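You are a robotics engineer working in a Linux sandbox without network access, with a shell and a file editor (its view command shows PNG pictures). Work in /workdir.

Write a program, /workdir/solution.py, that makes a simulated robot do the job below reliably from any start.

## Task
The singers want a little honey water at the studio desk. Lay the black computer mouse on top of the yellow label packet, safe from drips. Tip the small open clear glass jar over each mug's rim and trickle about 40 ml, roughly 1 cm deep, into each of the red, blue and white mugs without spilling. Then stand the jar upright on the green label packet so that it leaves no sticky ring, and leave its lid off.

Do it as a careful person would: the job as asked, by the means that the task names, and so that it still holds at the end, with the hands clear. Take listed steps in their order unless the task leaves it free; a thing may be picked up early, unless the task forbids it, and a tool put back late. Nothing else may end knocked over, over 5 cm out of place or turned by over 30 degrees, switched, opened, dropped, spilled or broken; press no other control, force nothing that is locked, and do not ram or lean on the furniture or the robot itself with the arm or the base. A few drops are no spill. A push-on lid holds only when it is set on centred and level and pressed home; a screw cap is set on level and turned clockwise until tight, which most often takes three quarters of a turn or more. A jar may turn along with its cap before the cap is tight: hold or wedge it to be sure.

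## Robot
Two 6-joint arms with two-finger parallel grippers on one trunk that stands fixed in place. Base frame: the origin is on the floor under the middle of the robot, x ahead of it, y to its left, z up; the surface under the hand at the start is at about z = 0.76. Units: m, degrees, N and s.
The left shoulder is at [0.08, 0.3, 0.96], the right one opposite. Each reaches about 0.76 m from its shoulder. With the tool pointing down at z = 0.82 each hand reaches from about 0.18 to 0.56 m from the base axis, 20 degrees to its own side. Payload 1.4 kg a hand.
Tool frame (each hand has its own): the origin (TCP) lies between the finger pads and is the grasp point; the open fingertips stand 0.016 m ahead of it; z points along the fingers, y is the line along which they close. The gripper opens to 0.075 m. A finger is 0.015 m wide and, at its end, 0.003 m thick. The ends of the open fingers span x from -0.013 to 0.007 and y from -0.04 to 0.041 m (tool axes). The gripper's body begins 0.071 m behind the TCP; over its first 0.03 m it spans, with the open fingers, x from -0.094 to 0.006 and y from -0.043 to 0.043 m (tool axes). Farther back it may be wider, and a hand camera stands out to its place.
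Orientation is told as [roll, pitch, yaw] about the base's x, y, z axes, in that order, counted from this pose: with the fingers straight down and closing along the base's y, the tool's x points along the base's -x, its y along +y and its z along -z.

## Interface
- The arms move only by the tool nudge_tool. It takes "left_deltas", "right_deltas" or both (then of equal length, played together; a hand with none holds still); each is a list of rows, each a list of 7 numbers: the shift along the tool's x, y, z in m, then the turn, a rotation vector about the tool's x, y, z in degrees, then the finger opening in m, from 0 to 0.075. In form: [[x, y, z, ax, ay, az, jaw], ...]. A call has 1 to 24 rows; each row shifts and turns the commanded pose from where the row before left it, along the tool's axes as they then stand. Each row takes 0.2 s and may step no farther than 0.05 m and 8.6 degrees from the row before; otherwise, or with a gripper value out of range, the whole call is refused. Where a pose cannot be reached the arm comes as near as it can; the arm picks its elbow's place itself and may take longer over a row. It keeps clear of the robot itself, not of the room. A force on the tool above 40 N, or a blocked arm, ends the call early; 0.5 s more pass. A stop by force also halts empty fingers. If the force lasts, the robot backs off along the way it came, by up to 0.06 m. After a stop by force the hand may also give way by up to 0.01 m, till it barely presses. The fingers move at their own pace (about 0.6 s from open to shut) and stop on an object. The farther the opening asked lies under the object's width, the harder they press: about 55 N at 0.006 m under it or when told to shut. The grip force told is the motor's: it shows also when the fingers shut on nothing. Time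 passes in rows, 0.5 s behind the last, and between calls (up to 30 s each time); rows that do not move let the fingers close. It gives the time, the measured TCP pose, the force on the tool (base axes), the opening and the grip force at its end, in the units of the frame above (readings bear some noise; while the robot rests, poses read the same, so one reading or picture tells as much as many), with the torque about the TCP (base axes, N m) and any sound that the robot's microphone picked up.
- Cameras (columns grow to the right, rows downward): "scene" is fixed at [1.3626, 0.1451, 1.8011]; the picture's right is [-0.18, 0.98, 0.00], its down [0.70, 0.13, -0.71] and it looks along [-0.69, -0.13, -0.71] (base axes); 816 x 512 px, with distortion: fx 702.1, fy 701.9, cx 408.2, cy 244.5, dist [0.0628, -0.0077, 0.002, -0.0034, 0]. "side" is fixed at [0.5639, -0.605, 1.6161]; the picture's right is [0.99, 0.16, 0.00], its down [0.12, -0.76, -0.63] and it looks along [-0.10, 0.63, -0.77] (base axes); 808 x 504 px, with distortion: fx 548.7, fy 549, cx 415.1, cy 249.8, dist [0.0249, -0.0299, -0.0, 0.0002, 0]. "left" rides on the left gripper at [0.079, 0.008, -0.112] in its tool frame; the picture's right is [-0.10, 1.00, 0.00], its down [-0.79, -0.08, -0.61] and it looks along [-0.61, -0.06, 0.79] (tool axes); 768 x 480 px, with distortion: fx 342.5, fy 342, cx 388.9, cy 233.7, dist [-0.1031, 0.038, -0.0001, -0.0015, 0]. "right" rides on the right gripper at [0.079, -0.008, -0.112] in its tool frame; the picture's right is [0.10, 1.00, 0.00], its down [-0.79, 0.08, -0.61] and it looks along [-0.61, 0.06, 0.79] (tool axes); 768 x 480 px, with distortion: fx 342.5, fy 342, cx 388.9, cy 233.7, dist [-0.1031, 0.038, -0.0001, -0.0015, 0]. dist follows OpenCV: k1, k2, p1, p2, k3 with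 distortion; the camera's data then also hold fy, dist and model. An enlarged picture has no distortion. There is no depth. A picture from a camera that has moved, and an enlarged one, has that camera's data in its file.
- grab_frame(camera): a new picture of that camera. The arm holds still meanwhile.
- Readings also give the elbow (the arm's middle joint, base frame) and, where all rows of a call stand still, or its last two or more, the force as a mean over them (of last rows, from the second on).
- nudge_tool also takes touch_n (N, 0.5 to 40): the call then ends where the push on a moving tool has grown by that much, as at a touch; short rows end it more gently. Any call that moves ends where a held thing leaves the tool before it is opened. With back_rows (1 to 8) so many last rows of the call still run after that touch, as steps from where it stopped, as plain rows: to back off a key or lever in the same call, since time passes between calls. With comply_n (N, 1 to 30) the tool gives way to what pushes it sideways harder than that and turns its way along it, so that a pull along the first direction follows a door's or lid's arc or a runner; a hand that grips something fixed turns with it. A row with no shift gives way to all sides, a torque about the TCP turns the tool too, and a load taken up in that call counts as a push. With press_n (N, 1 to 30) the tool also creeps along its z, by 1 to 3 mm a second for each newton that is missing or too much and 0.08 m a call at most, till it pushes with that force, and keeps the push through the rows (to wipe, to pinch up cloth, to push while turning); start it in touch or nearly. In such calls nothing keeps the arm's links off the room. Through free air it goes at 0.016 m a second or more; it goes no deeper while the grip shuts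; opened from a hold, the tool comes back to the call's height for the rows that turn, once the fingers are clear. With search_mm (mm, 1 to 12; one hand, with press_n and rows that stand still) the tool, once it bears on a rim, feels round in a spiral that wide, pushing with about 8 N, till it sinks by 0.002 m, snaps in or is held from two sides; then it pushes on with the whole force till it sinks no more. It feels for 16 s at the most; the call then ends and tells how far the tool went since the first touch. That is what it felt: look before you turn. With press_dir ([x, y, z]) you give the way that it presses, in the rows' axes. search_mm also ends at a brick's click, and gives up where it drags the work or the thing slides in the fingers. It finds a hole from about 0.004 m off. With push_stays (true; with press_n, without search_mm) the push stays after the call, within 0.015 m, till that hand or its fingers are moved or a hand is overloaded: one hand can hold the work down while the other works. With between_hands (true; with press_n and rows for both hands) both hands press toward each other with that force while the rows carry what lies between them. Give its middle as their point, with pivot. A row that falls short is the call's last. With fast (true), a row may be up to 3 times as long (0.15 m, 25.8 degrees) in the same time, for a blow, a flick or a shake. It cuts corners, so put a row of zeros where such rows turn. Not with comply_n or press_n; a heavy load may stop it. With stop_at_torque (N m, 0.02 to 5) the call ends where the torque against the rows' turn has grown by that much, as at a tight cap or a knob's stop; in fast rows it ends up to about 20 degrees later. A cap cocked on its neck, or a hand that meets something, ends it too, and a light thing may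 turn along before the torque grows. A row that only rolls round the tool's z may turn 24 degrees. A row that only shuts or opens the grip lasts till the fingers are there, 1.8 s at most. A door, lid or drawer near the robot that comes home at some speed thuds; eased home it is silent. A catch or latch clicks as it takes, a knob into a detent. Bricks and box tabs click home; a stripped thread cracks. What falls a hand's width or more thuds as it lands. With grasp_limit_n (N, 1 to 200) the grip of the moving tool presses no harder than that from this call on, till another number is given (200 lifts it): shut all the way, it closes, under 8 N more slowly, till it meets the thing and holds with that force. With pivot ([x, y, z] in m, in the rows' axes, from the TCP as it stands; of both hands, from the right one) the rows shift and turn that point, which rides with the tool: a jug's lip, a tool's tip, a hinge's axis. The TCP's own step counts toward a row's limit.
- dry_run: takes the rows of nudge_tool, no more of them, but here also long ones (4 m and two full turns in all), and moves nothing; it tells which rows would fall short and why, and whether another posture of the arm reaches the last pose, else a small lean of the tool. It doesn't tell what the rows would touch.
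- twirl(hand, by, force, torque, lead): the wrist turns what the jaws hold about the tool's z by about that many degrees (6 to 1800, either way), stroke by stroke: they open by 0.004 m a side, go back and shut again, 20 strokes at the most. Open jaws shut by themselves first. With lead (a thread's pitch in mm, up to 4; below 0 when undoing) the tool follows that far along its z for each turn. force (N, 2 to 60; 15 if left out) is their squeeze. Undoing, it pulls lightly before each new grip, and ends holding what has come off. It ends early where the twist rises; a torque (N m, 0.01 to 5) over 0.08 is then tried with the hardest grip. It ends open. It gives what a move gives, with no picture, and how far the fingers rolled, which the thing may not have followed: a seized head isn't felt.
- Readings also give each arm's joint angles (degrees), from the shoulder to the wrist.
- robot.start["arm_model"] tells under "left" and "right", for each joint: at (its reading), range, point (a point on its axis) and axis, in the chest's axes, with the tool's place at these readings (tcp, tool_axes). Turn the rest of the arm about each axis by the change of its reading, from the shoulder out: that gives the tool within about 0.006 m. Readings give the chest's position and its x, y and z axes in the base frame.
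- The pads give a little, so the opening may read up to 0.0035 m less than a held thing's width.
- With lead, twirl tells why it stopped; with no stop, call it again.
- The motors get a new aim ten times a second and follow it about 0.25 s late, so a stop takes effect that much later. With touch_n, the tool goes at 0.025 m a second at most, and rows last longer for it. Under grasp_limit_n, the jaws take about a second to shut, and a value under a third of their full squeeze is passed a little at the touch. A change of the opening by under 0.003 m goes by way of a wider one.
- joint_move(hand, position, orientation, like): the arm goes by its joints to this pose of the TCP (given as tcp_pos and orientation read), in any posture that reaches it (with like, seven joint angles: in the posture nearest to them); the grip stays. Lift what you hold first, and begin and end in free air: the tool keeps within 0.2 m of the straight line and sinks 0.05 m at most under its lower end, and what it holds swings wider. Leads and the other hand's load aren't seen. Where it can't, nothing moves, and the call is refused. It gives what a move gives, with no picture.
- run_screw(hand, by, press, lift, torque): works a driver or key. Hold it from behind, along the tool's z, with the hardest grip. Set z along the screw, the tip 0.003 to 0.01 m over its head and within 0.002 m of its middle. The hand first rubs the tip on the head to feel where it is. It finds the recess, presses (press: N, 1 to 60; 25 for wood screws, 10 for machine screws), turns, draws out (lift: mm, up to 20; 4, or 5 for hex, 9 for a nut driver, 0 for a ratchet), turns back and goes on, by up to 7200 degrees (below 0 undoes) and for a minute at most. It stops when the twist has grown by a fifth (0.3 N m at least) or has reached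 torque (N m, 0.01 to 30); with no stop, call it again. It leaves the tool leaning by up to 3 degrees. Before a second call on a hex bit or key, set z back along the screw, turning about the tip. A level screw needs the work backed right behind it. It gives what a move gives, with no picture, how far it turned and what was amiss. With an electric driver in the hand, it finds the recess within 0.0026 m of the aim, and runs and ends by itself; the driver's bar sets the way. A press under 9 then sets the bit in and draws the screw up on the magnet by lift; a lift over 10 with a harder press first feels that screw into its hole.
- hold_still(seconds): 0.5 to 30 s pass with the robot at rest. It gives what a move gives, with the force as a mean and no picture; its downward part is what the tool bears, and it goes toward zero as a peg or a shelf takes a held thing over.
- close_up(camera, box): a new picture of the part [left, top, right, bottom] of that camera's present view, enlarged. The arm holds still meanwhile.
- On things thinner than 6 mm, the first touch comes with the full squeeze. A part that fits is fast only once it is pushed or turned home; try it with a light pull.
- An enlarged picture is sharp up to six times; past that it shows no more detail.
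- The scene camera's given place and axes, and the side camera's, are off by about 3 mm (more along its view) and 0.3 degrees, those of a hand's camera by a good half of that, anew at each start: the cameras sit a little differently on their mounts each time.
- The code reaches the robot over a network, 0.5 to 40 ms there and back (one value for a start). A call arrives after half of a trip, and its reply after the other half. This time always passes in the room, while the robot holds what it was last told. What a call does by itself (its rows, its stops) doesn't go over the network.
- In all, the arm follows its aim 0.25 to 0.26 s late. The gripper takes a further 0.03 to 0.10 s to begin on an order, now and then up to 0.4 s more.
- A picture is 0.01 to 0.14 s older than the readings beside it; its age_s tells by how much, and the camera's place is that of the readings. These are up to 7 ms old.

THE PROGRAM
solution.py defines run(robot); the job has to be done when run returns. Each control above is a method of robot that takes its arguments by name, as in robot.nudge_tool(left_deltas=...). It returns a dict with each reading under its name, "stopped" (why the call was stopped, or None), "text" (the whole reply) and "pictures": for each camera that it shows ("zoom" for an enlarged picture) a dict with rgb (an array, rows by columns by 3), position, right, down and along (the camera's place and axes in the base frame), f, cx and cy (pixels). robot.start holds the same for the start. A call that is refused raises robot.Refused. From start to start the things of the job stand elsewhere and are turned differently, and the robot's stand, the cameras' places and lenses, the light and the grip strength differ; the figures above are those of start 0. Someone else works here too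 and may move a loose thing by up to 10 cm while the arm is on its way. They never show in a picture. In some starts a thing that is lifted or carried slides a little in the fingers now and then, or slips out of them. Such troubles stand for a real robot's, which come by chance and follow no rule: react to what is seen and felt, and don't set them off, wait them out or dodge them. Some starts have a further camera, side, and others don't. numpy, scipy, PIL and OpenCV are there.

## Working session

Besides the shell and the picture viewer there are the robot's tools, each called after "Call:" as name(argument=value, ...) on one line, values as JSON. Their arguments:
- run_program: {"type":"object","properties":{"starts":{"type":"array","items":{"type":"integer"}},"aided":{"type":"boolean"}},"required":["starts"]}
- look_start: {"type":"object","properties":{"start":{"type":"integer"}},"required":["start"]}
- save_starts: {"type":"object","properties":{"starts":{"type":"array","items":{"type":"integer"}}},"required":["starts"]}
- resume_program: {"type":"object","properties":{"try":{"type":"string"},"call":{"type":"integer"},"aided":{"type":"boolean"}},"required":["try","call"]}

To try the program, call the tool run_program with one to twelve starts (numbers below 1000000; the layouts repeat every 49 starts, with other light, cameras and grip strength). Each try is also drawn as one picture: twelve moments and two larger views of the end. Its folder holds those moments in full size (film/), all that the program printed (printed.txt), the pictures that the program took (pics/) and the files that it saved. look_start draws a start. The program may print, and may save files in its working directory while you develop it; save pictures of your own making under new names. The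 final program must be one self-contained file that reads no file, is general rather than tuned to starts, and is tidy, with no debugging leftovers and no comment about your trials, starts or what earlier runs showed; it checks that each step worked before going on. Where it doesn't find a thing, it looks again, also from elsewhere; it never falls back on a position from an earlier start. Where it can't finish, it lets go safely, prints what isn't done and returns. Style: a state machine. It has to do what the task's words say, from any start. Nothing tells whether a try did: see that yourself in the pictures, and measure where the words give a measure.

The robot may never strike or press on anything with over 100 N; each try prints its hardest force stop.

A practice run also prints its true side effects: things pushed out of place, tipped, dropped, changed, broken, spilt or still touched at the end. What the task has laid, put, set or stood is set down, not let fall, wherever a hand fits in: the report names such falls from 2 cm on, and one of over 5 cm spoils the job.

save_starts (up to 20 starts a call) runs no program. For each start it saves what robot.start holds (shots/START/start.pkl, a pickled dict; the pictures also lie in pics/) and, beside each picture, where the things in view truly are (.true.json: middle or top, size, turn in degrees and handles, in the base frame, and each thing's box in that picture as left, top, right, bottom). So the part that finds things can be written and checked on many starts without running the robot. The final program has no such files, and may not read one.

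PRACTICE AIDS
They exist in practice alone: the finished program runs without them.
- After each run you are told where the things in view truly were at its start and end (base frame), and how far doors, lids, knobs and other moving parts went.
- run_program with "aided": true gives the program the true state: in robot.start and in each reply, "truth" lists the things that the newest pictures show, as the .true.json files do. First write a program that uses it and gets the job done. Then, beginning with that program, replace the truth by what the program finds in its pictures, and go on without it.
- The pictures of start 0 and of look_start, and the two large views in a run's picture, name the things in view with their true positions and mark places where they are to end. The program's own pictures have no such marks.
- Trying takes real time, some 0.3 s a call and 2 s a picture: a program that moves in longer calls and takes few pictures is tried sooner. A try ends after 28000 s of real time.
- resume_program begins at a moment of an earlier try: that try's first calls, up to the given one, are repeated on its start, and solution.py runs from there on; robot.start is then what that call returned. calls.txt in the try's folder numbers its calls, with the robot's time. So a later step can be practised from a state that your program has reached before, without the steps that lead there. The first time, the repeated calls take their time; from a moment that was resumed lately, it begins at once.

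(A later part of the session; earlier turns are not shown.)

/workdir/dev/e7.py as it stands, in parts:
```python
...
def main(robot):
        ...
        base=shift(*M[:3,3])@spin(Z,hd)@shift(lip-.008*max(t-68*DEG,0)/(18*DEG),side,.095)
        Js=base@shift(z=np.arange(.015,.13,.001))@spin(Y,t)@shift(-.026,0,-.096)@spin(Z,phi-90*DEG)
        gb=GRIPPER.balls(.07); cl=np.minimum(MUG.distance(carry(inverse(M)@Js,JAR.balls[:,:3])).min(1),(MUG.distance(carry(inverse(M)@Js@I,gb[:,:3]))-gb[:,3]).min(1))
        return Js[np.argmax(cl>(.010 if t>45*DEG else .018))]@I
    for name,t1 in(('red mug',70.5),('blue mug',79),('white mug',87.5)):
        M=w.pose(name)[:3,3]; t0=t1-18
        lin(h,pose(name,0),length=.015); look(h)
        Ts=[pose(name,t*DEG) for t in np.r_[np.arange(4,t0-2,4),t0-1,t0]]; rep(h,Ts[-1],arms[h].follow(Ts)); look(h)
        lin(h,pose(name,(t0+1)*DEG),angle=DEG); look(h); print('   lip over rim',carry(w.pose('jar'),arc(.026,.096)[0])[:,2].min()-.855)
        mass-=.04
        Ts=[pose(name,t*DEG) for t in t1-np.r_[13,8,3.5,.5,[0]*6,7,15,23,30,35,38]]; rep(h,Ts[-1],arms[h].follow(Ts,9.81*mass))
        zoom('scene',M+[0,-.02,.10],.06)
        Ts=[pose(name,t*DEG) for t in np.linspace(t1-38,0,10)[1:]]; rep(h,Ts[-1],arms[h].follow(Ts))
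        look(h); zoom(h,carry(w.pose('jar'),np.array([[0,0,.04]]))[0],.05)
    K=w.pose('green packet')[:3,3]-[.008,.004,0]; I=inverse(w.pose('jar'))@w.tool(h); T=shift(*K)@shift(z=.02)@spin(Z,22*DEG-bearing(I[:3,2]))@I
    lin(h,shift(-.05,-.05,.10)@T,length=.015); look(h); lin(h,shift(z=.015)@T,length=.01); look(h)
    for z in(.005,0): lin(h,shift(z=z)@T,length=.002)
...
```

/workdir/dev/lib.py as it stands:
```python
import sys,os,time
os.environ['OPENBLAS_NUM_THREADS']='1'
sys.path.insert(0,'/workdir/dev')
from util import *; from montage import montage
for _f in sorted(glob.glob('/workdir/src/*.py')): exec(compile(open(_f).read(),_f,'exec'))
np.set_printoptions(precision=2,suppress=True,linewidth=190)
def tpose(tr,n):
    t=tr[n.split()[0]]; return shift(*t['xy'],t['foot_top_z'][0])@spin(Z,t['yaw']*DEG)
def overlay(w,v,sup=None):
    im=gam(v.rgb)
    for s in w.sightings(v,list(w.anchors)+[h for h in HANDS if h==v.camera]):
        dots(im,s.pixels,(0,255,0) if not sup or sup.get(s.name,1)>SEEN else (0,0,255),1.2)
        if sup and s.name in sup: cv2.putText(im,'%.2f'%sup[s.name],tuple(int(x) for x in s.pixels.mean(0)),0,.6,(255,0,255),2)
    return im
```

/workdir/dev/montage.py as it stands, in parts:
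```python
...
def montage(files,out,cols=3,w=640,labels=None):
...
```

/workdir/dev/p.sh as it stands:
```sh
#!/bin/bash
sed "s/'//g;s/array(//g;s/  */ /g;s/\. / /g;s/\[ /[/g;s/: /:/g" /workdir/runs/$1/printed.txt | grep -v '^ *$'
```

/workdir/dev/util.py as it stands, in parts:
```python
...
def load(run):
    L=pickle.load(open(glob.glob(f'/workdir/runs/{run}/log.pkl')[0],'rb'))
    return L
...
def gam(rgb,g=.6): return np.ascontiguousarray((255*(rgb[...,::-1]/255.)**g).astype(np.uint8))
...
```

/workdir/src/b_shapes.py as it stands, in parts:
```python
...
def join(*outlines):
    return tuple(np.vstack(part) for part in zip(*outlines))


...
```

Call:
run_program(starts=[0,49,98,147,196,245], aided=true)

```text
start 0: the program ran to its end; ended at 118 s after 79 calls; force stops 0; side effects: none; picture: runs/010_start0/film.png
truly, at the start (base frame, m): computer mouse middle [0.417, 0.274, 0.777], turned -49.0 degrees; label packet middle [0.399, 0.06, 0.77], turned -94.0 degrees; honey jar middle [0.511, -0.108, 0.808], turned 4.0 degrees; mug middle [0.558, 0.071, 0.807], turned -8.0 degrees; mug middle [0.624, -0.238, 0.807], turned 74.0 degrees; mug middle [0.434, -0.277, 0.807], turned 121.0 degrees; label packet middle [0.715, -0.006, 0.77], turned -54.0 degrees; enter key middle [0.526, 0.444, 0.779], slid to -0.0 (shut 0.0, open 0.002); lid middle [0.65, -0.35, 0.767], turned -90.0 degrees; space key middle [0.493, 0.591, 0.779], slid to -0.0 (shut 0.0, open 0.002); computer keyboard middle [0.535, 0.58, 0.772], turned -90.0 degrees; keyboard d five key middle [0.754, 0.337, 0.8], turned to -0.0 degrees (shut 0.0, open 2.0); keyboard g five key middle [0.754, 0.262, 0.8], turned to -0.0 degrees (shut 0.0, open 2.0); keyboard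 a five key middle [0.754, 0.237, 0.8], turned to -0.0 degrees (shut 0.0, open 2.0); keyboard e five key middle [0.763, 0.31, 0.8], turned to -0.0 degrees (shut 0.0, open 2.0); keyboard f five key middle [0.763, 0.289, 0.8], turned to -0.0 degrees (shut 0.0, open 2.0)
truly, at the end (base frame, m): computer mouse middle [0.417, 0.274, 0.777], turned -49.0 degrees; label packet middle [0.399, 0.06, 0.77], turned -94.0 degrees; honey jar middle [0.709, -0.008, 0.828], turned 7.0 degrees; mug middle [0.558, 0.071, 0.807], turned -8.0 degrees; mug middle [0.624, -0.238, 0.807], turned 74.0 degrees; mug middle [0.434, -0.277, 0.807], turned 121.0 degrees; label packet middle [0.716, -0.006, 0.77], turned -55.0 degrees; space key middle [0.493, 0.591, 0.779], slid to -0.0 (shut 0.0, open 0.002); enter key middle [0.526, 0.444, 0.779], slid to -0.0 (shut 0.0, open 0.002); computer keyboard middle [0.535, 0.58, 0.772], turned -90.0 degrees
truly, parts that move: enter key slides from 0 (shut) to 2 (open) mm: -0 at the start, -0 to -0 on the way, -0 at the end; space key slides from 0 (shut) to 2 (open) mm: -0 at the start, -0 to -0 on the way, -0 at the end; keyboard d five key turns from 0 (shut) to 2 (open) degrees: -0 at the start, -0 to -0 on the way, -0 at the end; keyboard g five key turns from 0 (shut) to 2 (open) degrees: -0 at the start, -0 to -0 on the way, -0 at the end; keyboard a five key turns from 0 (shut) to 2 (open) degrees: -0 at the start, -0 to -0 on the way, -0 at the end; keyboard e five key turns from 0 (shut) to 2 (open) degrees: -0 at the start, -0 to -0 on the way, -0 at the end; keyboard f five key turns from 0 (shut) to 2 (open) degrees: -0 at the start, -0 to -0 on the way, -0 at the end; keyboard c six key turns from 0 (shut) to 2 (open) degrees: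 -0 at the start, -0 to -0 on the way, -0 at the end

start 49: the program ran to its end; ended at 117 s after 79 calls; force stops 0; side effects: none; picture: runs/010_start49/film.png
truly, at the start (base frame, m): computer mouse middle [0.417, 0.274, 0.777], turned -49.0 degrees; label packet middle [0.399, 0.06, 0.77], turned -94.0 degrees; honey jar middle [0.511, -0.108, 0.808], turned 4.0 degrees; mug middle [0.558, 0.071, 0.807], turned -8.0 degrees; mug middle [0.624, -0.238, 0.807], turned 74.0 degrees; mug middle [0.434, -0.277, 0.807], turned 121.0 degrees; label packet middle [0.715, -0.006, 0.77], turned -54.0 degrees; enter key middle [0.526, 0.444, 0.779], slid to -0.0 (shut 0.0, open 0.002); lid middle [0.65, -0.35, 0.767], turned -90.0 degrees; space key middle [0.493, 0.591, 0.779], slid to -0.0 (shut 0.0, open 0.002); desk writing board middle [0.608, -0.153, 0.679], slid to 0.0 (shut 0.0, open 0.32); computer keyboard middle [0.535, 0.58, 0.772], turned -90.0 degrees; keyboard g five key middle [0.754, 0.262, 0.8], turned to -0.0 degrees (shut 0.0, open 2.0); keyboard d five key middle [0.754, 0.337, 0.8], turned to -0.0 degrees (shut 0.0, open 2.0); keyboard a five key middle [0.754, 0.237, 0.8], turned to -0.0 degrees (shut 0.0, open 2.0); keyboard f five key middle [0.763, 0.289, 0.8], turned to -0.0 degrees (shut 0.0, open 2.0)
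truly, at the end (base frame, m): computer mouse middle [0.417, 0.274, 0.777], turned -49.0 degrees; label packet middle [0.399, 0.06, 0.77], turned -94.0 degrees; honey jar middle [0.709, -0.008, 0.828], turned 14.0 degrees; mug middle [0.558, 0.071, 0.807], turned -9.0 degrees; mug middle [0.624, -0.238, 0.807], turned 74.0 degrees; mug middle [0.434, -0.277, 0.807], turned 121.0 degrees; label packet middle [0.715, -0.006, 0.77], turned -54.0 degrees; space key middle [0.493, 0.591, 0.779], slid to -0.0 (shut 0.0, open 0.002); enter key middle [0.526, 0.444, 0.779], slid to -0.0 (shut 0.0, open 0.002); computer keyboard middle [0.535, 0.58, 0.772], turned -90.0 degrees
truly, parts that move: enter key slides from 0 (shut) to 2 (open) mm: -0 at the start, -0 to -0 on the way, -0 at the end; space key slides from 0 (shut) to 2 (open) mm: -0 at the start, -0 to -0 on the way, -0 at the end; desk writing board slides from 0 (shut) to 320 (open) mm: 0 at the start, 0 to 0 on the way, 0 at the end; keyboard g five key turns from 0 (shut) to 2 (open) degrees: -0 at the start, -0 to -0 on the way, -0 at the end; keyboard d five key turns from 0 (shut) to 2 (open) degrees: -0 at the start, -0 to -0 on the way, -0 at the end; keyboard a five key turns from 0 (shut) to 2 (open) degrees: -0 at the start, -0 to -0 on the way, -0 at the end; keyboard f five key turns from 0 (shut) to 2 (open) degrees: -0 at the start, -0 to -0 on the way, -0 at the end; keyboard c six key turns from 0 (shut) to 2 (open) degrees: -0 at the start, -0 to -0 on the way, -0 at the end

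start 98: the program ran to its end; ended at 118 s after 79 calls; force stops 0; side effects: none; picture: runs/010_start98/film.png
truly, at the start (base frame, m): computer mouse middle [0.417, 0.274, 0.777], turned -49.0 degrees; label packet middle [0.399, 0.06, 0.77], turned -94.0 degrees; honey jar middle [0.511, -0.108, 0.808], turned 4.0 degrees; mug middle [0.558, 0.071, 0.807], turned -8.0 degrees; mug middle [0.624, -0.238, 0.807], turned 74.0 degrees; mug middle [0.434, -0.277, 0.807], turned 121.0 degrees; label packet middle [0.715, -0.006, 0.77], turned -54.0 degrees; enter key middle [0.526, 0.444, 0.779], slid to -0.0 (shut 0.0, open 0.002); lid middle [0.65, -0.35, 0.767], turned -90.0 degrees; space key middle [0.493, 0.591, 0.779], slid to -0.0 (shut 0.0, open 0.002); computer keyboard middle [0.535, 0.58, 0.772], turned -90.0 degrees; keyboard d five key middle [0.754, 0.337, 0.8], turned to -0.0 degrees (shut 0.0, open 2.0); keyboard g five key middle [0.754, 0.262, 0.8], turned to -0.0 degrees (shut 0.0, open 2.0); keyboard a five key middle [0.754, 0.237, 0.8], turned to -0.0 degrees (shut 0.0, open 2.0); keyboard e five key middle [0.763, 0.31, 0.8], turned to -0.0 degrees (shut 0.0, open 2.0); keyboard f five key middle [0.763, 0.289, 0.8], turned to -0.0 degrees (shut 0.0, open 2.0)
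truly, at the end (base frame, m): computer mouse middle [0.417, 0.274, 0.777], turned -49.0 degrees; label packet middle [0.399, 0.06, 0.77], turned -94.0 degrees; honey jar middle [0.708, -0.01, 0.828], turned 13.0 degrees; mug middle [0.558, 0.071, 0.807], turned -8.0 degrees; mug middle [0.624, -0.238, 0.807], turned 74.0 degrees; mug middle [0.434, -0.277, 0.807], turned 121.0 degrees; label packet middle [0.715, -0.006, 0.77], turned -55.0 degrees; space key middle [0.493, 0.591, 0.779], slid to -0.0 (shut 0.0, open 0.002); enter key middle [0.526, 0.444, 0.779], slid to -0.0 (shut 0.0, open 0.002); computer keyboard middle [0.535, 0.58, 0.772], turned -90.0 degrees
truly, parts that move: enter key slides from 0 (shut) to 2 (open) mm: -0 at the start, -0 to -0 on the way, -0 at the end; space key slides from 0 (shut) to 2 (open) mm: -0 at the start, -0 to -0 on the way, -0 at the end; keyboard d five key turns from 0 (shut) to 2 (open) degrees: -0 at the start, -0 to -0 on the way, -0 at the end; keyboard g five key turns from 0 (shut) to 2 (open) degrees: -0 at the start, -0 to -0 on the way, -0 at the end; keyboard a five key turns from 0 (shut) to 2 (open) degrees: -0 at the start, -0 to -0 on the way, -0 at the end; keyboard e five key turns from 0 (shut) to 2 (open) degrees: -0 at the start, -0 to -0 on the way, -0 at the end; keyboard f five key turns from 0 (shut) to 2 (open) degrees: -0 at the start, -0 to -0 on the way, -0 at the end; keyboard c six key turns from 0 (shut) to 2 (open) degrees: -0 at the start, -0 to -0 on the way, -0 at the end

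start 147: the program ran to its end; ended at 117 s after 79 calls; force stops 0; side effects: none; picture: runs/010_start147/film.png
truly, at the start (base frame, m): computer mouse middle [0.417, 0.274, 0.777], turned -49.0 degrees; label packet middle [0.399, 0.06, 0.77], turned -94.0 degrees; honey jar middle [0.511, -0.108, 0.808], turned 4.0 degrees; mug middle [0.558, 0.071, 0.807], turned -8.0 degrees; mug middle [0.624, -0.238, 0.807], turned 74.0 degrees; mug middle [0.434, -0.277, 0.807], turned 121.0 degrees; label packet middle [0.715, -0.006, 0.77], turned -54.0 degrees; enter key middle [0.526, 0.444, 0.779], slid to -0.0 (shut 0.0, open 0.002); lid middle [0.65, -0.35, 0.767], turned -90.0 degrees; space key middle [0.493, 0.591, 0.779], slid to -0.0 (shut 0.0, open 0.002); computer keyboard middle [0.535, 0.58, 0.772], turned -90.0 degrees; keyboard g five key middle [0.754, 0.262, 0.8], turned to -0.0 degrees (shut 0.0, open 2.0); keyboard d five key middle [0.754, 0.337, 0.8], turned to -0.0 degrees (shut 0.0, open 2.0); keyboard a five key middle [0.754, 0.237, 0.8], turned to -0.0 degrees (shut 0.0, open 2.0); keyboard f five key middle [0.763, 0.289, 0.8], turned to -0.0 degrees (shut 0.0, open 2.0); keyboard e five key middle [0.763, 0.31, 0.8], turned to -0.0 degrees (shut 0.0, open 2.0)
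truly, at the end (base frame, m): computer mouse middle [0.417, 0.274, 0.777], turned -49.0 degrees; label packet middle [0.399, 0.06, 0.77], turned -94.0 degrees; honey jar middle [0.708, -0.009, 0.828], turned 13.0 degrees; mug middle [0.558, 0.071, 0.807], turned -8.0 degrees; mug middle [0.624, -0.238, 0.807], turned 74.0 degrees; mug middle [0.434, -0.277, 0.807], turned 122.0 degrees; label packet middle [0.715, -0.006, 0.77], turned -55.0 degrees; space key middle [0.493, 0.591, 0.779], slid to -0.0 (shut 0.0, open 0.002); enter key middle [0.526, 0.444, 0.779], slid to -0.0 (shut 0.0, open 0.002); computer keyboard middle [0.535, 0.58, 0.772], turned -90.0 degrees
truly, parts that move: enter key slides from 0 (shut) to 2 (open) mm: -0 at the start, -0 to -0 on the way, -0 at the end; space key slides from 0 (shut) to 2 (open) mm: -0 at the start, -0 to -0 on the way, -0 at the end; keyboard g five key turns from 0 (shut) to 2 (open) degrees: -0 at the start, -0 to -0 on the way, -0 at the end; keyboard d five key turns from 0 (shut) to 2 (open) degrees: -0 at the start, -0 to -0 on the way, -0 at the end; keyboard a five key turns from 0 (shut) to 2 (open) degrees: -0 at the start, -0 to -0 on the way, -0 at the end; keyboard f five key turns from 0 (shut) to 2 (open) degrees: -0 at the start, -0 to -0 on the way, -0 at the end; keyboard e five key turns from 0 (shut) to 2 (open) degrees: -0 at the start, -0 to -0 on the way, -0 at the end; keyboard c six key turns from 0 (shut) to 2 (open) degrees: -0 at the start, -0 to -0 on the way, -0 at the end

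start 196: the program ran to its end; ended at 119 s after 79 calls; force stops 0; side effects: none; picture: runs/010_start196/film.png
truly, at the start (base frame, m): computer mouse middle [0.417, 0.274, 0.777], turned -49.0 degrees; label packet middle [0.399, 0.06, 0.77], turned -94.0 degrees; honey jar middle [0.511, -0.108, 0.808], turned 4.0 degrees; mug middle [0.558, 0.071, 0.807], turned -8.0 degrees; mug middle [0.624, -0.238, 0.807], turned 74.0 degrees; mug middle [0.434, -0.277, 0.807], turned 121.0 degrees; label packet middle [0.715, -0.006, 0.77], turned -54.0 degrees; enter key middle [0.526, 0.444, 0.779], slid to -0.0 (shut 0.0, open 0.002); lid middle [0.65, -0.35, 0.767], turned -90.0 degrees; space key middle [0.493, 0.591, 0.779], slid to -0.0 (shut 0.0, open 0.002); computer keyboard middle [0.535, 0.58, 0.772], turned -90.0 degrees; keyboard g five key middle [0.754, 0.262, 0.8], turned to -0.0 degrees (shut 0.0, open 2.0); keyboard d five key middle [0.754, 0.337, 0.8], turned to -0.0 degrees (shut 0.0, open 2.0); keyboard a five key middle [0.754, 0.237, 0.8], turned to -0.0 degrees (shut 0.0, open 2.0); keyboard f five key middle [0.763, 0.289, 0.8], turned to -0.0 degrees (shut 0.0, open 2.0); keyboard e five key middle [0.763, 0.31, 0.8], turned to -0.0 degrees (shut 0.0, open 2.0)
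truly, at the end (base frame, m): computer mouse middle [0.417, 0.274, 0.777], turned -49.0 degrees; label packet middle [0.399, 0.06, 0.77], turned -94.0 degrees; honey jar middle [0.711, -0.007, 0.828], turned 8.0 degrees; mug middle [0.558, 0.071, 0.807], turned -8.0 degrees; mug middle [0.624, -0.238, 0.807], turned 74.0 degrees; mug middle [0.434, -0.277, 0.807], turned 121.0 degrees; label packet middle [0.715, -0.006, 0.77], turned -54.0 degrees; space key middle [0.493, 0.591, 0.779], slid to -0.0 (shut 0.0, open 0.002); enter key middle [0.526, 0.444, 0.779], slid to -0.0 (shut 0.0, open 0.002); computer keyboard middle [0.535, 0.58, 0.772], turned -90.0 degrees
truly, parts that move: enter key slides from 0 (shut) to 2 (open) mm: -0 at the start, -0 to -0 on the way, -0 at the end; space key slides from 0 (shut) to 2 (open) mm: -0 at the start, -0 to -0 on the way, -0 at the end; keyboard g five key turns from 0 (shut) to 2 (open) degrees: -0 at the start, -0 to -0 on the way, -0 at the end; keyboard d five key turns from 0 (shut) to 2 (open) degrees: -0 at the start, -0 to -0 on the way, -0 at the end; keyboard a five key turns from 0 (shut) to 2 (open) degrees: -0 at the start, -0 to -0 on the way, -0 at the end; keyboard f five key turns from 0 (shut) to 2 (open) degrees: -0 at the start, -0 to -0 on the way, -0 at the end; keyboard e five key turns from 0 (shut) to 2 (open) degrees: -0 at the start, -0 to -0 on the way, -0 at the end; keyboard c six key turns from 0 (shut) to 2 (open) degrees: -0 at the start, -0 to -0 on the way, -0 at the end

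start 245: the program ran to its end; ended at 122 s after 79 calls; force stops 0; side effects: none; picture: runs/010_start245/film.png
truly, at the start (base frame, m): computer mouse middle [0.417, 0.274, 0.777], turned -49.0 degrees; label packet middle [0.399, 0.06, 0.77], turned -94.0 degrees; honey jar middle [0.511, -0.108, 0.808], turned 4.0 degrees; mug middle [0.558, 0.071, 0.807], turned -8.0 degrees; mug middle [0.624, -0.238, 0.807], turned 74.0 degrees; mug middle [0.434, -0.277, 0.807], turned 121.0 degrees; label packet middle [0.715, -0.006, 0.77], turned -54.0 degrees; enter key middle [0.526, 0.444, 0.779], slid to -0.0 (shut 0.0, open 0.002); lid middle [0.65, -0.35, 0.767], turned -90.0 degrees; space key middle [0.493, 0.591, 0.779], slid to -0.0 (shut 0.0, open 0.002); computer keyboard middle [0.535, 0.58, 0.772], turned -90.0 degrees; keyboard g five key middle [0.754, 0.262, 0.8], turned to -0.0 degrees (shut 0.0, open 2.0); keyboard d five key middle [0.754, 0.337, 0.8], turned to -0.0 degrees (shut 0.0, open 2.0); keyboard a five key middle [0.754, 0.237, 0.8], turned to -0.0 degrees (shut 0.0, open 2.0); keyboard f five key middle [0.763, 0.289, 0.8], turned to -0.0 degrees (shut 0.0, open 2.0); keyboard e five key middle [0.763, 0.31, 0.8], turned to -0.0 degrees (shut 0.0, open 2.0)
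truly, at the end (base frame, m): computer mouse middle [0.417, 0.274, 0.777], turned -49.0 degrees; label packet middle [0.399, 0.06, 0.77], turned -94.0 degrees; honey jar middle [0.703, -0.015, 0.828], turned 14.0 degrees; mug middle [0.558, 0.071, 0.807], turned -8.0 degrees; mug middle [0.624, -0.238, 0.807], turned 74.0 degrees; mug middle [0.434, -0.277, 0.807], turned 121.0 degrees; label packet middle [0.716, -0.005, 0.77], turned -54.0 degrees; space key middle [0.493, 0.591, 0.779], slid to -0.0 (shut 0.0, open 0.002); enter key middle [0.526, 0.444, 0.779], slid to -0.0 (shut 0.0, open 0.002); computer keyboard middle [0.535, 0.58, 0.772], turned -90.0 degrees
truly, parts that move: enter key slides from 0 (shut) to 2 (open) mm: -0 at the start, -0 to -0 on the way, -0 at the end; space key slides from 0 (shut) to 2 (open) mm: -0 at the start, -0 to -0 on the way, -0 at the end; keyboard g five key turns from 0 (shut) to 2 (open) degrees: -0 at the start, -0 to -0 on the way, -0 at the end; keyboard d five key turns from 0 (shut) to 2 (open) degrees: -0 at the start, -0 to -0 on the way, -0 at the end; keyboard a five key turns from 0 (shut) to 2 (open) degrees: -0 at the start, -0 to -0 on the way, -0 at the end; keyboard f five key turns from 0 (shut) to 2 (open) degrees: -0 at the start, -0 to -0 on the way, -0 at the end; keyboard e five key turns from 0 (shut) to 2 (open) degrees: -0 at the start, -0 to -0 on the way, -0 at the end; keyboard c six key turns from 0 (shut) to 2 (open) degrees: -0 at the start, -0 to -0 on the way, -0 at the end
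```

```bash
cd /workdir; python3 dev/v7.py 010; python3 -c "
import cv2,numpy as np
a=cv2.imread('out/m1.png'); a=np.hstack([a[:,k*240:k*240+110] for k in range(8)]); a=np.hstack([a[:360],a[360:720]]) if 0 else a
cv2.imwrite('out/m1.png',a)"; for s in 0 147 196 245 49 98; do head -1 runs/010_start$s/printed.txt; dev/p.sh 010_start$s | grep -E -B1 "lip over" | grep -v '^--' | sed 's/{.*}//;s/lip over rim//' | cut -c1-60| tr '\n' ' '; echo; done
```

```text
VARIANT 45 28 5 -10 10
 look 32 right  lean 53.1 [(53, [0.5, -0.1, -1.6]))]   0.050498589758344536  look 43 right  lean 62.0 [(61, [1.1, -1.2, 0.7]))]   0.03925949793714045  look 54 right  lean 70.5 [(69, [1.5, 0.7, 0.3]))]   0.03284323933291022 
VARIANT 55 23 4 -8 16
 look 32 right  lean 53.4 [(53, [0.7, -0.3, -0.5]))]   0.050208045050271655  look 43 right  lean 62.0 [(62, [0.3, -1.8, 1.1]))]   0.03970558723859152  look 54 right  lean 70.9 [(70, [1.1, -0.1, 1.6]))]   0.03277672754798977 
VARIANT 55 23 12 -8 16
 look 32 right  lean 53.2 [(53, [-0 , -0.6, -1 ]))]   0.04891631869166768  look 43 right  lean 62.1 [(62, [0 , -1.7, -0.1]))]   0.041432204126297334  look 54 right  lean 70.0 [(69, [1.8, 1 , 0.9]))]   0.03387522153561673 
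VARIANT 38 38 15 3 0
 look 32 right  lean 53.8 [(54, [0.2, 0.1, 0 ]))]   0.05945866099187358  look 43 right  lean 61.8 [(62, [0.4, -1.3, 0.1]))]   0.048883833917951036  look 54 right  lean 70.6 [(71, [1.4, -1.7, 0.8]))]   0.038293240371643056 
VARIANT 45 28 15 -10 10
 look 32 right  lean 53.7 [(53, [-0.2, 0.9, -0.9]))]   0.05070389739510228  look 43 right  lean 61.8 [(61, [-0 , -1.4, 2.6]))]   0.040416071185343516  look 54 right  lean 70.9 [(70, [1.6, 0.4, -0.7]))]   0.033496997838542986 
VARIANT 45 28 15 3 0
 look 32 right  lean 53.5 [(53, [-0.3, -1.6, -1.3]))]   0.05745133524275814  look 43 right  lean 62.2 [(61, [0.3, -1 , -0.4]))]   0.04806976579414246  look 54 right  lean 70.1 [(69, [1.4, -0.4, 0.1]))]   0.03801575236584809 
```

View /workdir/out/m1.png

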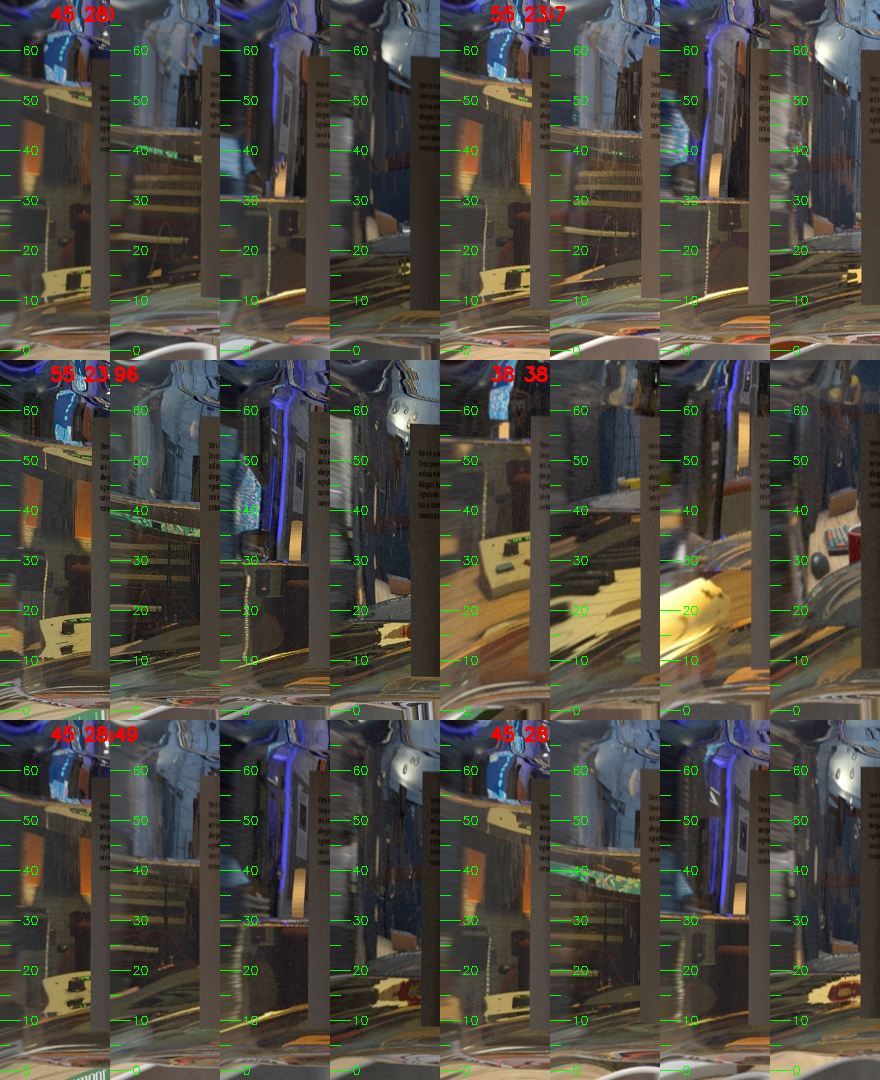

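View /workdir/out/m2.png

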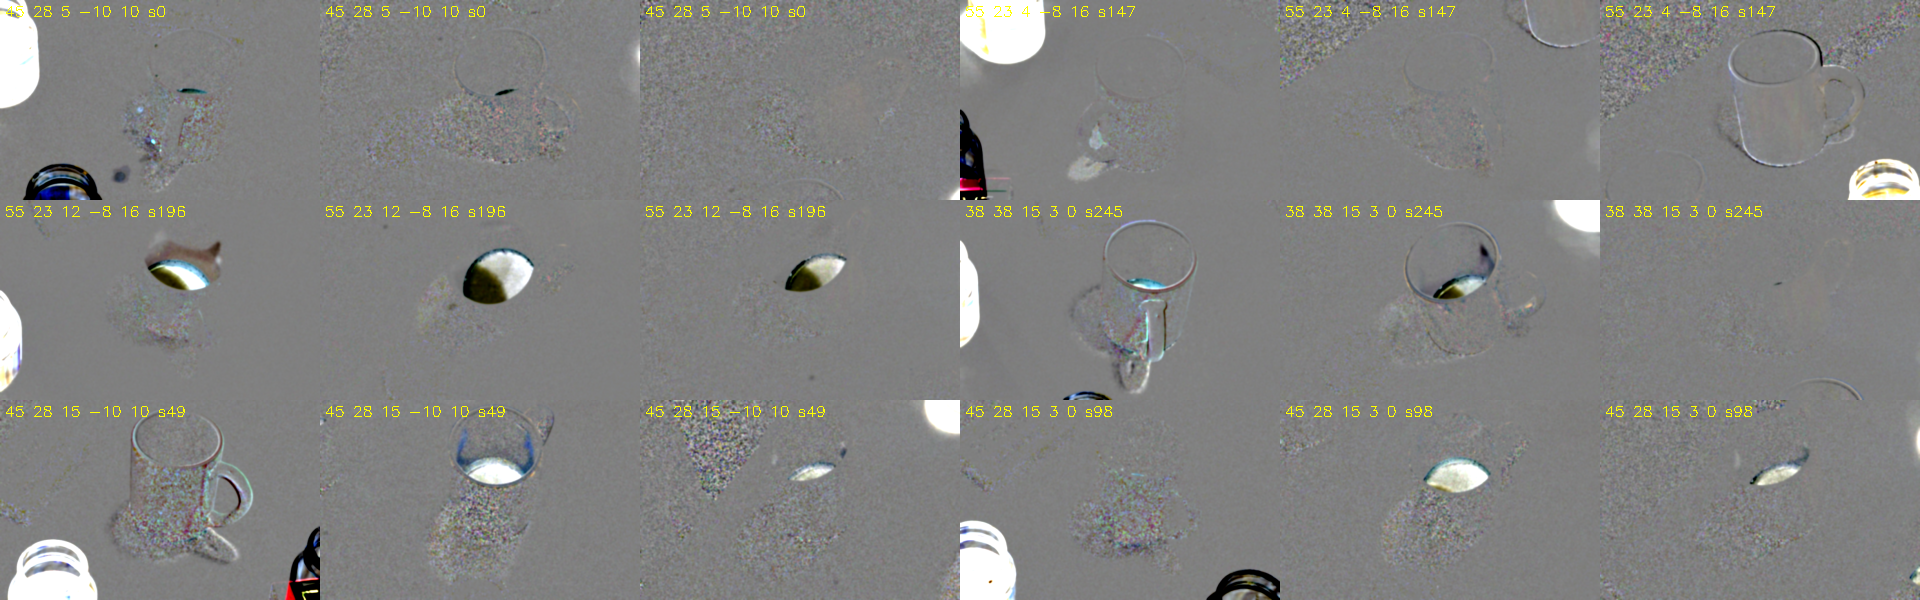

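```bash
cd /workdir && cat dev/t3.py; cat dev/t2.py; ls shots/8/pics; python3 - <<'E'
import sys; sys.path.insert(0,'dev')
from lib import *
for r in sorted(glob.glob('runs/00[345]*')):
    L=load(os.path.basename(r)); print(r,''.join({'start':'S','nudge_tool':'n','grab_frame':'G','close_up':'Z'}.get(n,'?')+(k.get('camera','')[:2]) +' ' for n,k,q in L)[:330])
ims=[]
for s in (8,19,30,18,12,13):
    st=pickle.load(open(f'shots/{s}/start.pkl','rb')); ims.append(gam(st['pictures']['scene']['rgb'],.7))
montage(ims,'out/m1.png',3,640,[8,19,30,18,12,13])
E
```

```text
from lib import *
run=sys.argv[1]; L=load(run); st=dict(L[0][2]); st['pictures']={c:dec(p) for c,p in st['pictures'].items()}
w=World(st); tr=named(st['truth'])
for n in SHAPES: w.put(n,tpose(tr,n),[5e-4,5e-4,2e-4,1e-3,1e-3,.006])
ims=[]; D=[]
for i,(n,k,r) in enumerate(L[1:],1):
    if 'left_tcp_pos' in r: w.take_readings(r)
    if n in('grab_frame','close_up'):
        v=View(k['camera'],pic(L,i)); t=time.time(); sup=w.observe(v); t=time.time()-t
        h=v.camera
        if h in HANDS:
            su=w.surprise; f=w.refine(v,[h],w.belief.mean.copy(),w.belief.cov)
            e=w.joint_errors(h,w.joints[h]); S=w.belief.slopes(lambda:w.tool(h),[(x,h) for x in ARM_ERRORS]); S[:3]+=np.cross(S[3:].T,w.tool(h)[:3,3]).T; C=S@w.belief.cov@S.T
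            T=w.chains[h].tool(w.joints[h]); d=np.r_[(w.tool(h)-T)[:3,3],to_step(w.tool(h)@inverse(T))[3:]]
            u=np.array([1000]*3+[1/DEG]*3)
            print(i,h[0],'%.1fs'%t,''.join(str(min(9,int(x*10))) for x in sup.values()).ljust(7),'%3.0f'%su,'dq',np.round(e/DEG,1),'d',np.round(d*u,1),'sd',np.round(np.sqrt(np.diag(C))*u,1)[[0,2,4]])
            D.append((h,w.joints[h].copy(),d,C,sup,i))
            ims.append(overlay(w,v,sup))
for c in w.cameras: print(c,w.belief['mount',c]*u)
pickle.dump((D,w.chains['left'].__dict__,w.chains['right'].__dict__),open(f'out/cal_{run}.pkl','wb'))
montage(ims[::6][:9],f'out/{run}.png',3,640)
from lib import *
bad=[]; R={}
for s in sorted(map(int,os.listdir('shots')))[int(sys.argv[1])::2]:
    st=pickle.load(open(f'shots/{s}/start.pkl','rb')); tr=truth(s); w=World(st)
    for n in SHAPES: w.put(n,tpose(tr,n),[1e-3]*6)
    for cam in('scene','side'):
        v=w.lenses[cam]; sh={x.name:x.share for x in w.sightings(v,list(SHAPES))}
        for names in (MUGS,['green packet'],['yellow packet'],['mouse'],['jar']):
            t=time.time(); c=w.search(v,SHAPES[names[0]],SKINS[names[0]],count=8); t=time.time()-t
            for n in names:
                d=[np.linalg.norm((p-w.pose(n))[:2,3]) for _,p in c]; k=int(np.argmin(d)) if d else 0
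                ok=d and d[k]<.035
                R.setdefault(n,[]).append((t,c[k][0] if ok else 0,c[len(names)][0] if len(c)>len(names) else 0,d[k]*1000 if ok else 0))
                if not ok or k>=len(names): print(s,cam,n,'share %.2f'%sh.get(n,0),'rank',k if ok else None,'px/mm %.2f'%(v.focal[0]/np.linalg.norm((w.eye(cam)-w.pose(n))[:3,3])/1000),np.array([x[0] for x in c[:5]]))
for n,a in R.items(): print(n,*np.percentile(a,[10,50,90],axis=0).T)
000_left.json
000_left.png
000_left.true.json
000_right.json
000_right.png
000_right.true.json
000_scene.json
000_scene.png
000_scene.true.json
000_side.json
000_side.png
000_side.true.json
runs/003_start5 S n n n n Zsc Zsc Zsc Zsc Zsi Zsi Zsi Zsi n Gle n Gle Zsc Gsc Zsi Gsi ? 
runs/004_start1 S n n Gsc Zsc Zsc Zsc Zsc Zsc Zsc Gsi Zsi Zsi Zsi Zsi Zsi Zsi Gle Gri n Gle n Gle n Gle n Gle Zle Zsc Zsi Gri Zri n Gle Zle Zsc Zsi 
runs/004_start14 S n n Gsc Zsc Zsc Zsc Zsc Zsc Zsc Gsi Zsi Zsi Zsi Zsi Zsi Zsi Gle Gri n Gle n Gle n Gle n Gle Zle Zsc Zsi Gri Zri n Gle Zle Zsc Zsi 
runs/004_start18 S n n Gsc Zsc Zsc Zsc Zsc Zsc Zsc Gsi Zsi Zsi Zsi Zsi Zsi Zsi Gle Gri n Gle n Gle n Gle n Gle Zle Zsc Zsi Gri Zri n Gle Zle Zsc Zsi 
runs/005_start20 S n n n n Gsc Zsc Zsc Zsc Zsc Zsc Zsc Zsc Gsi Zsi Zsi Zsi Zsi Zsi Zsi Zsi n Gle n Gle n Gle n Gle n Gle n Gle n Gle n Gle n Gle n Gle n Gle n Gle n Gle n n Gle n Gle n Gle n Gle n Gle n Gle n Gle n n Gle n n Gle n n Gle Zle n n n Gle Zle n n n Gri n Gri n Gri n Gri n Gri n Gri n Gri n Gri n Gri n Gri n Gri n Gri n Gri n Gri n Gr
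runs/005_start8 S n n n n Gsc Zsc Zsc Zsc Zsc Zsc Zsc Zsc Gsi Zsi Zsi Zsi Zsi Zsi Zsi Zsi n Gle n Gle n Gle n Gle n Gle n Gle n Gle n Gle n Gle n Gle n Gle n Gle n Gle n Gle n Gle n Gle n Gle n Gle n Gle n Gle n Gle n n Gle n n n Gle Zle n n n Gle Zle n n n Gri n Gri n Gri n Gri n Gri n Gri n Gri n Gri n Gri n Gri n Gri n Gri n Gri n Gri n Gri 
```

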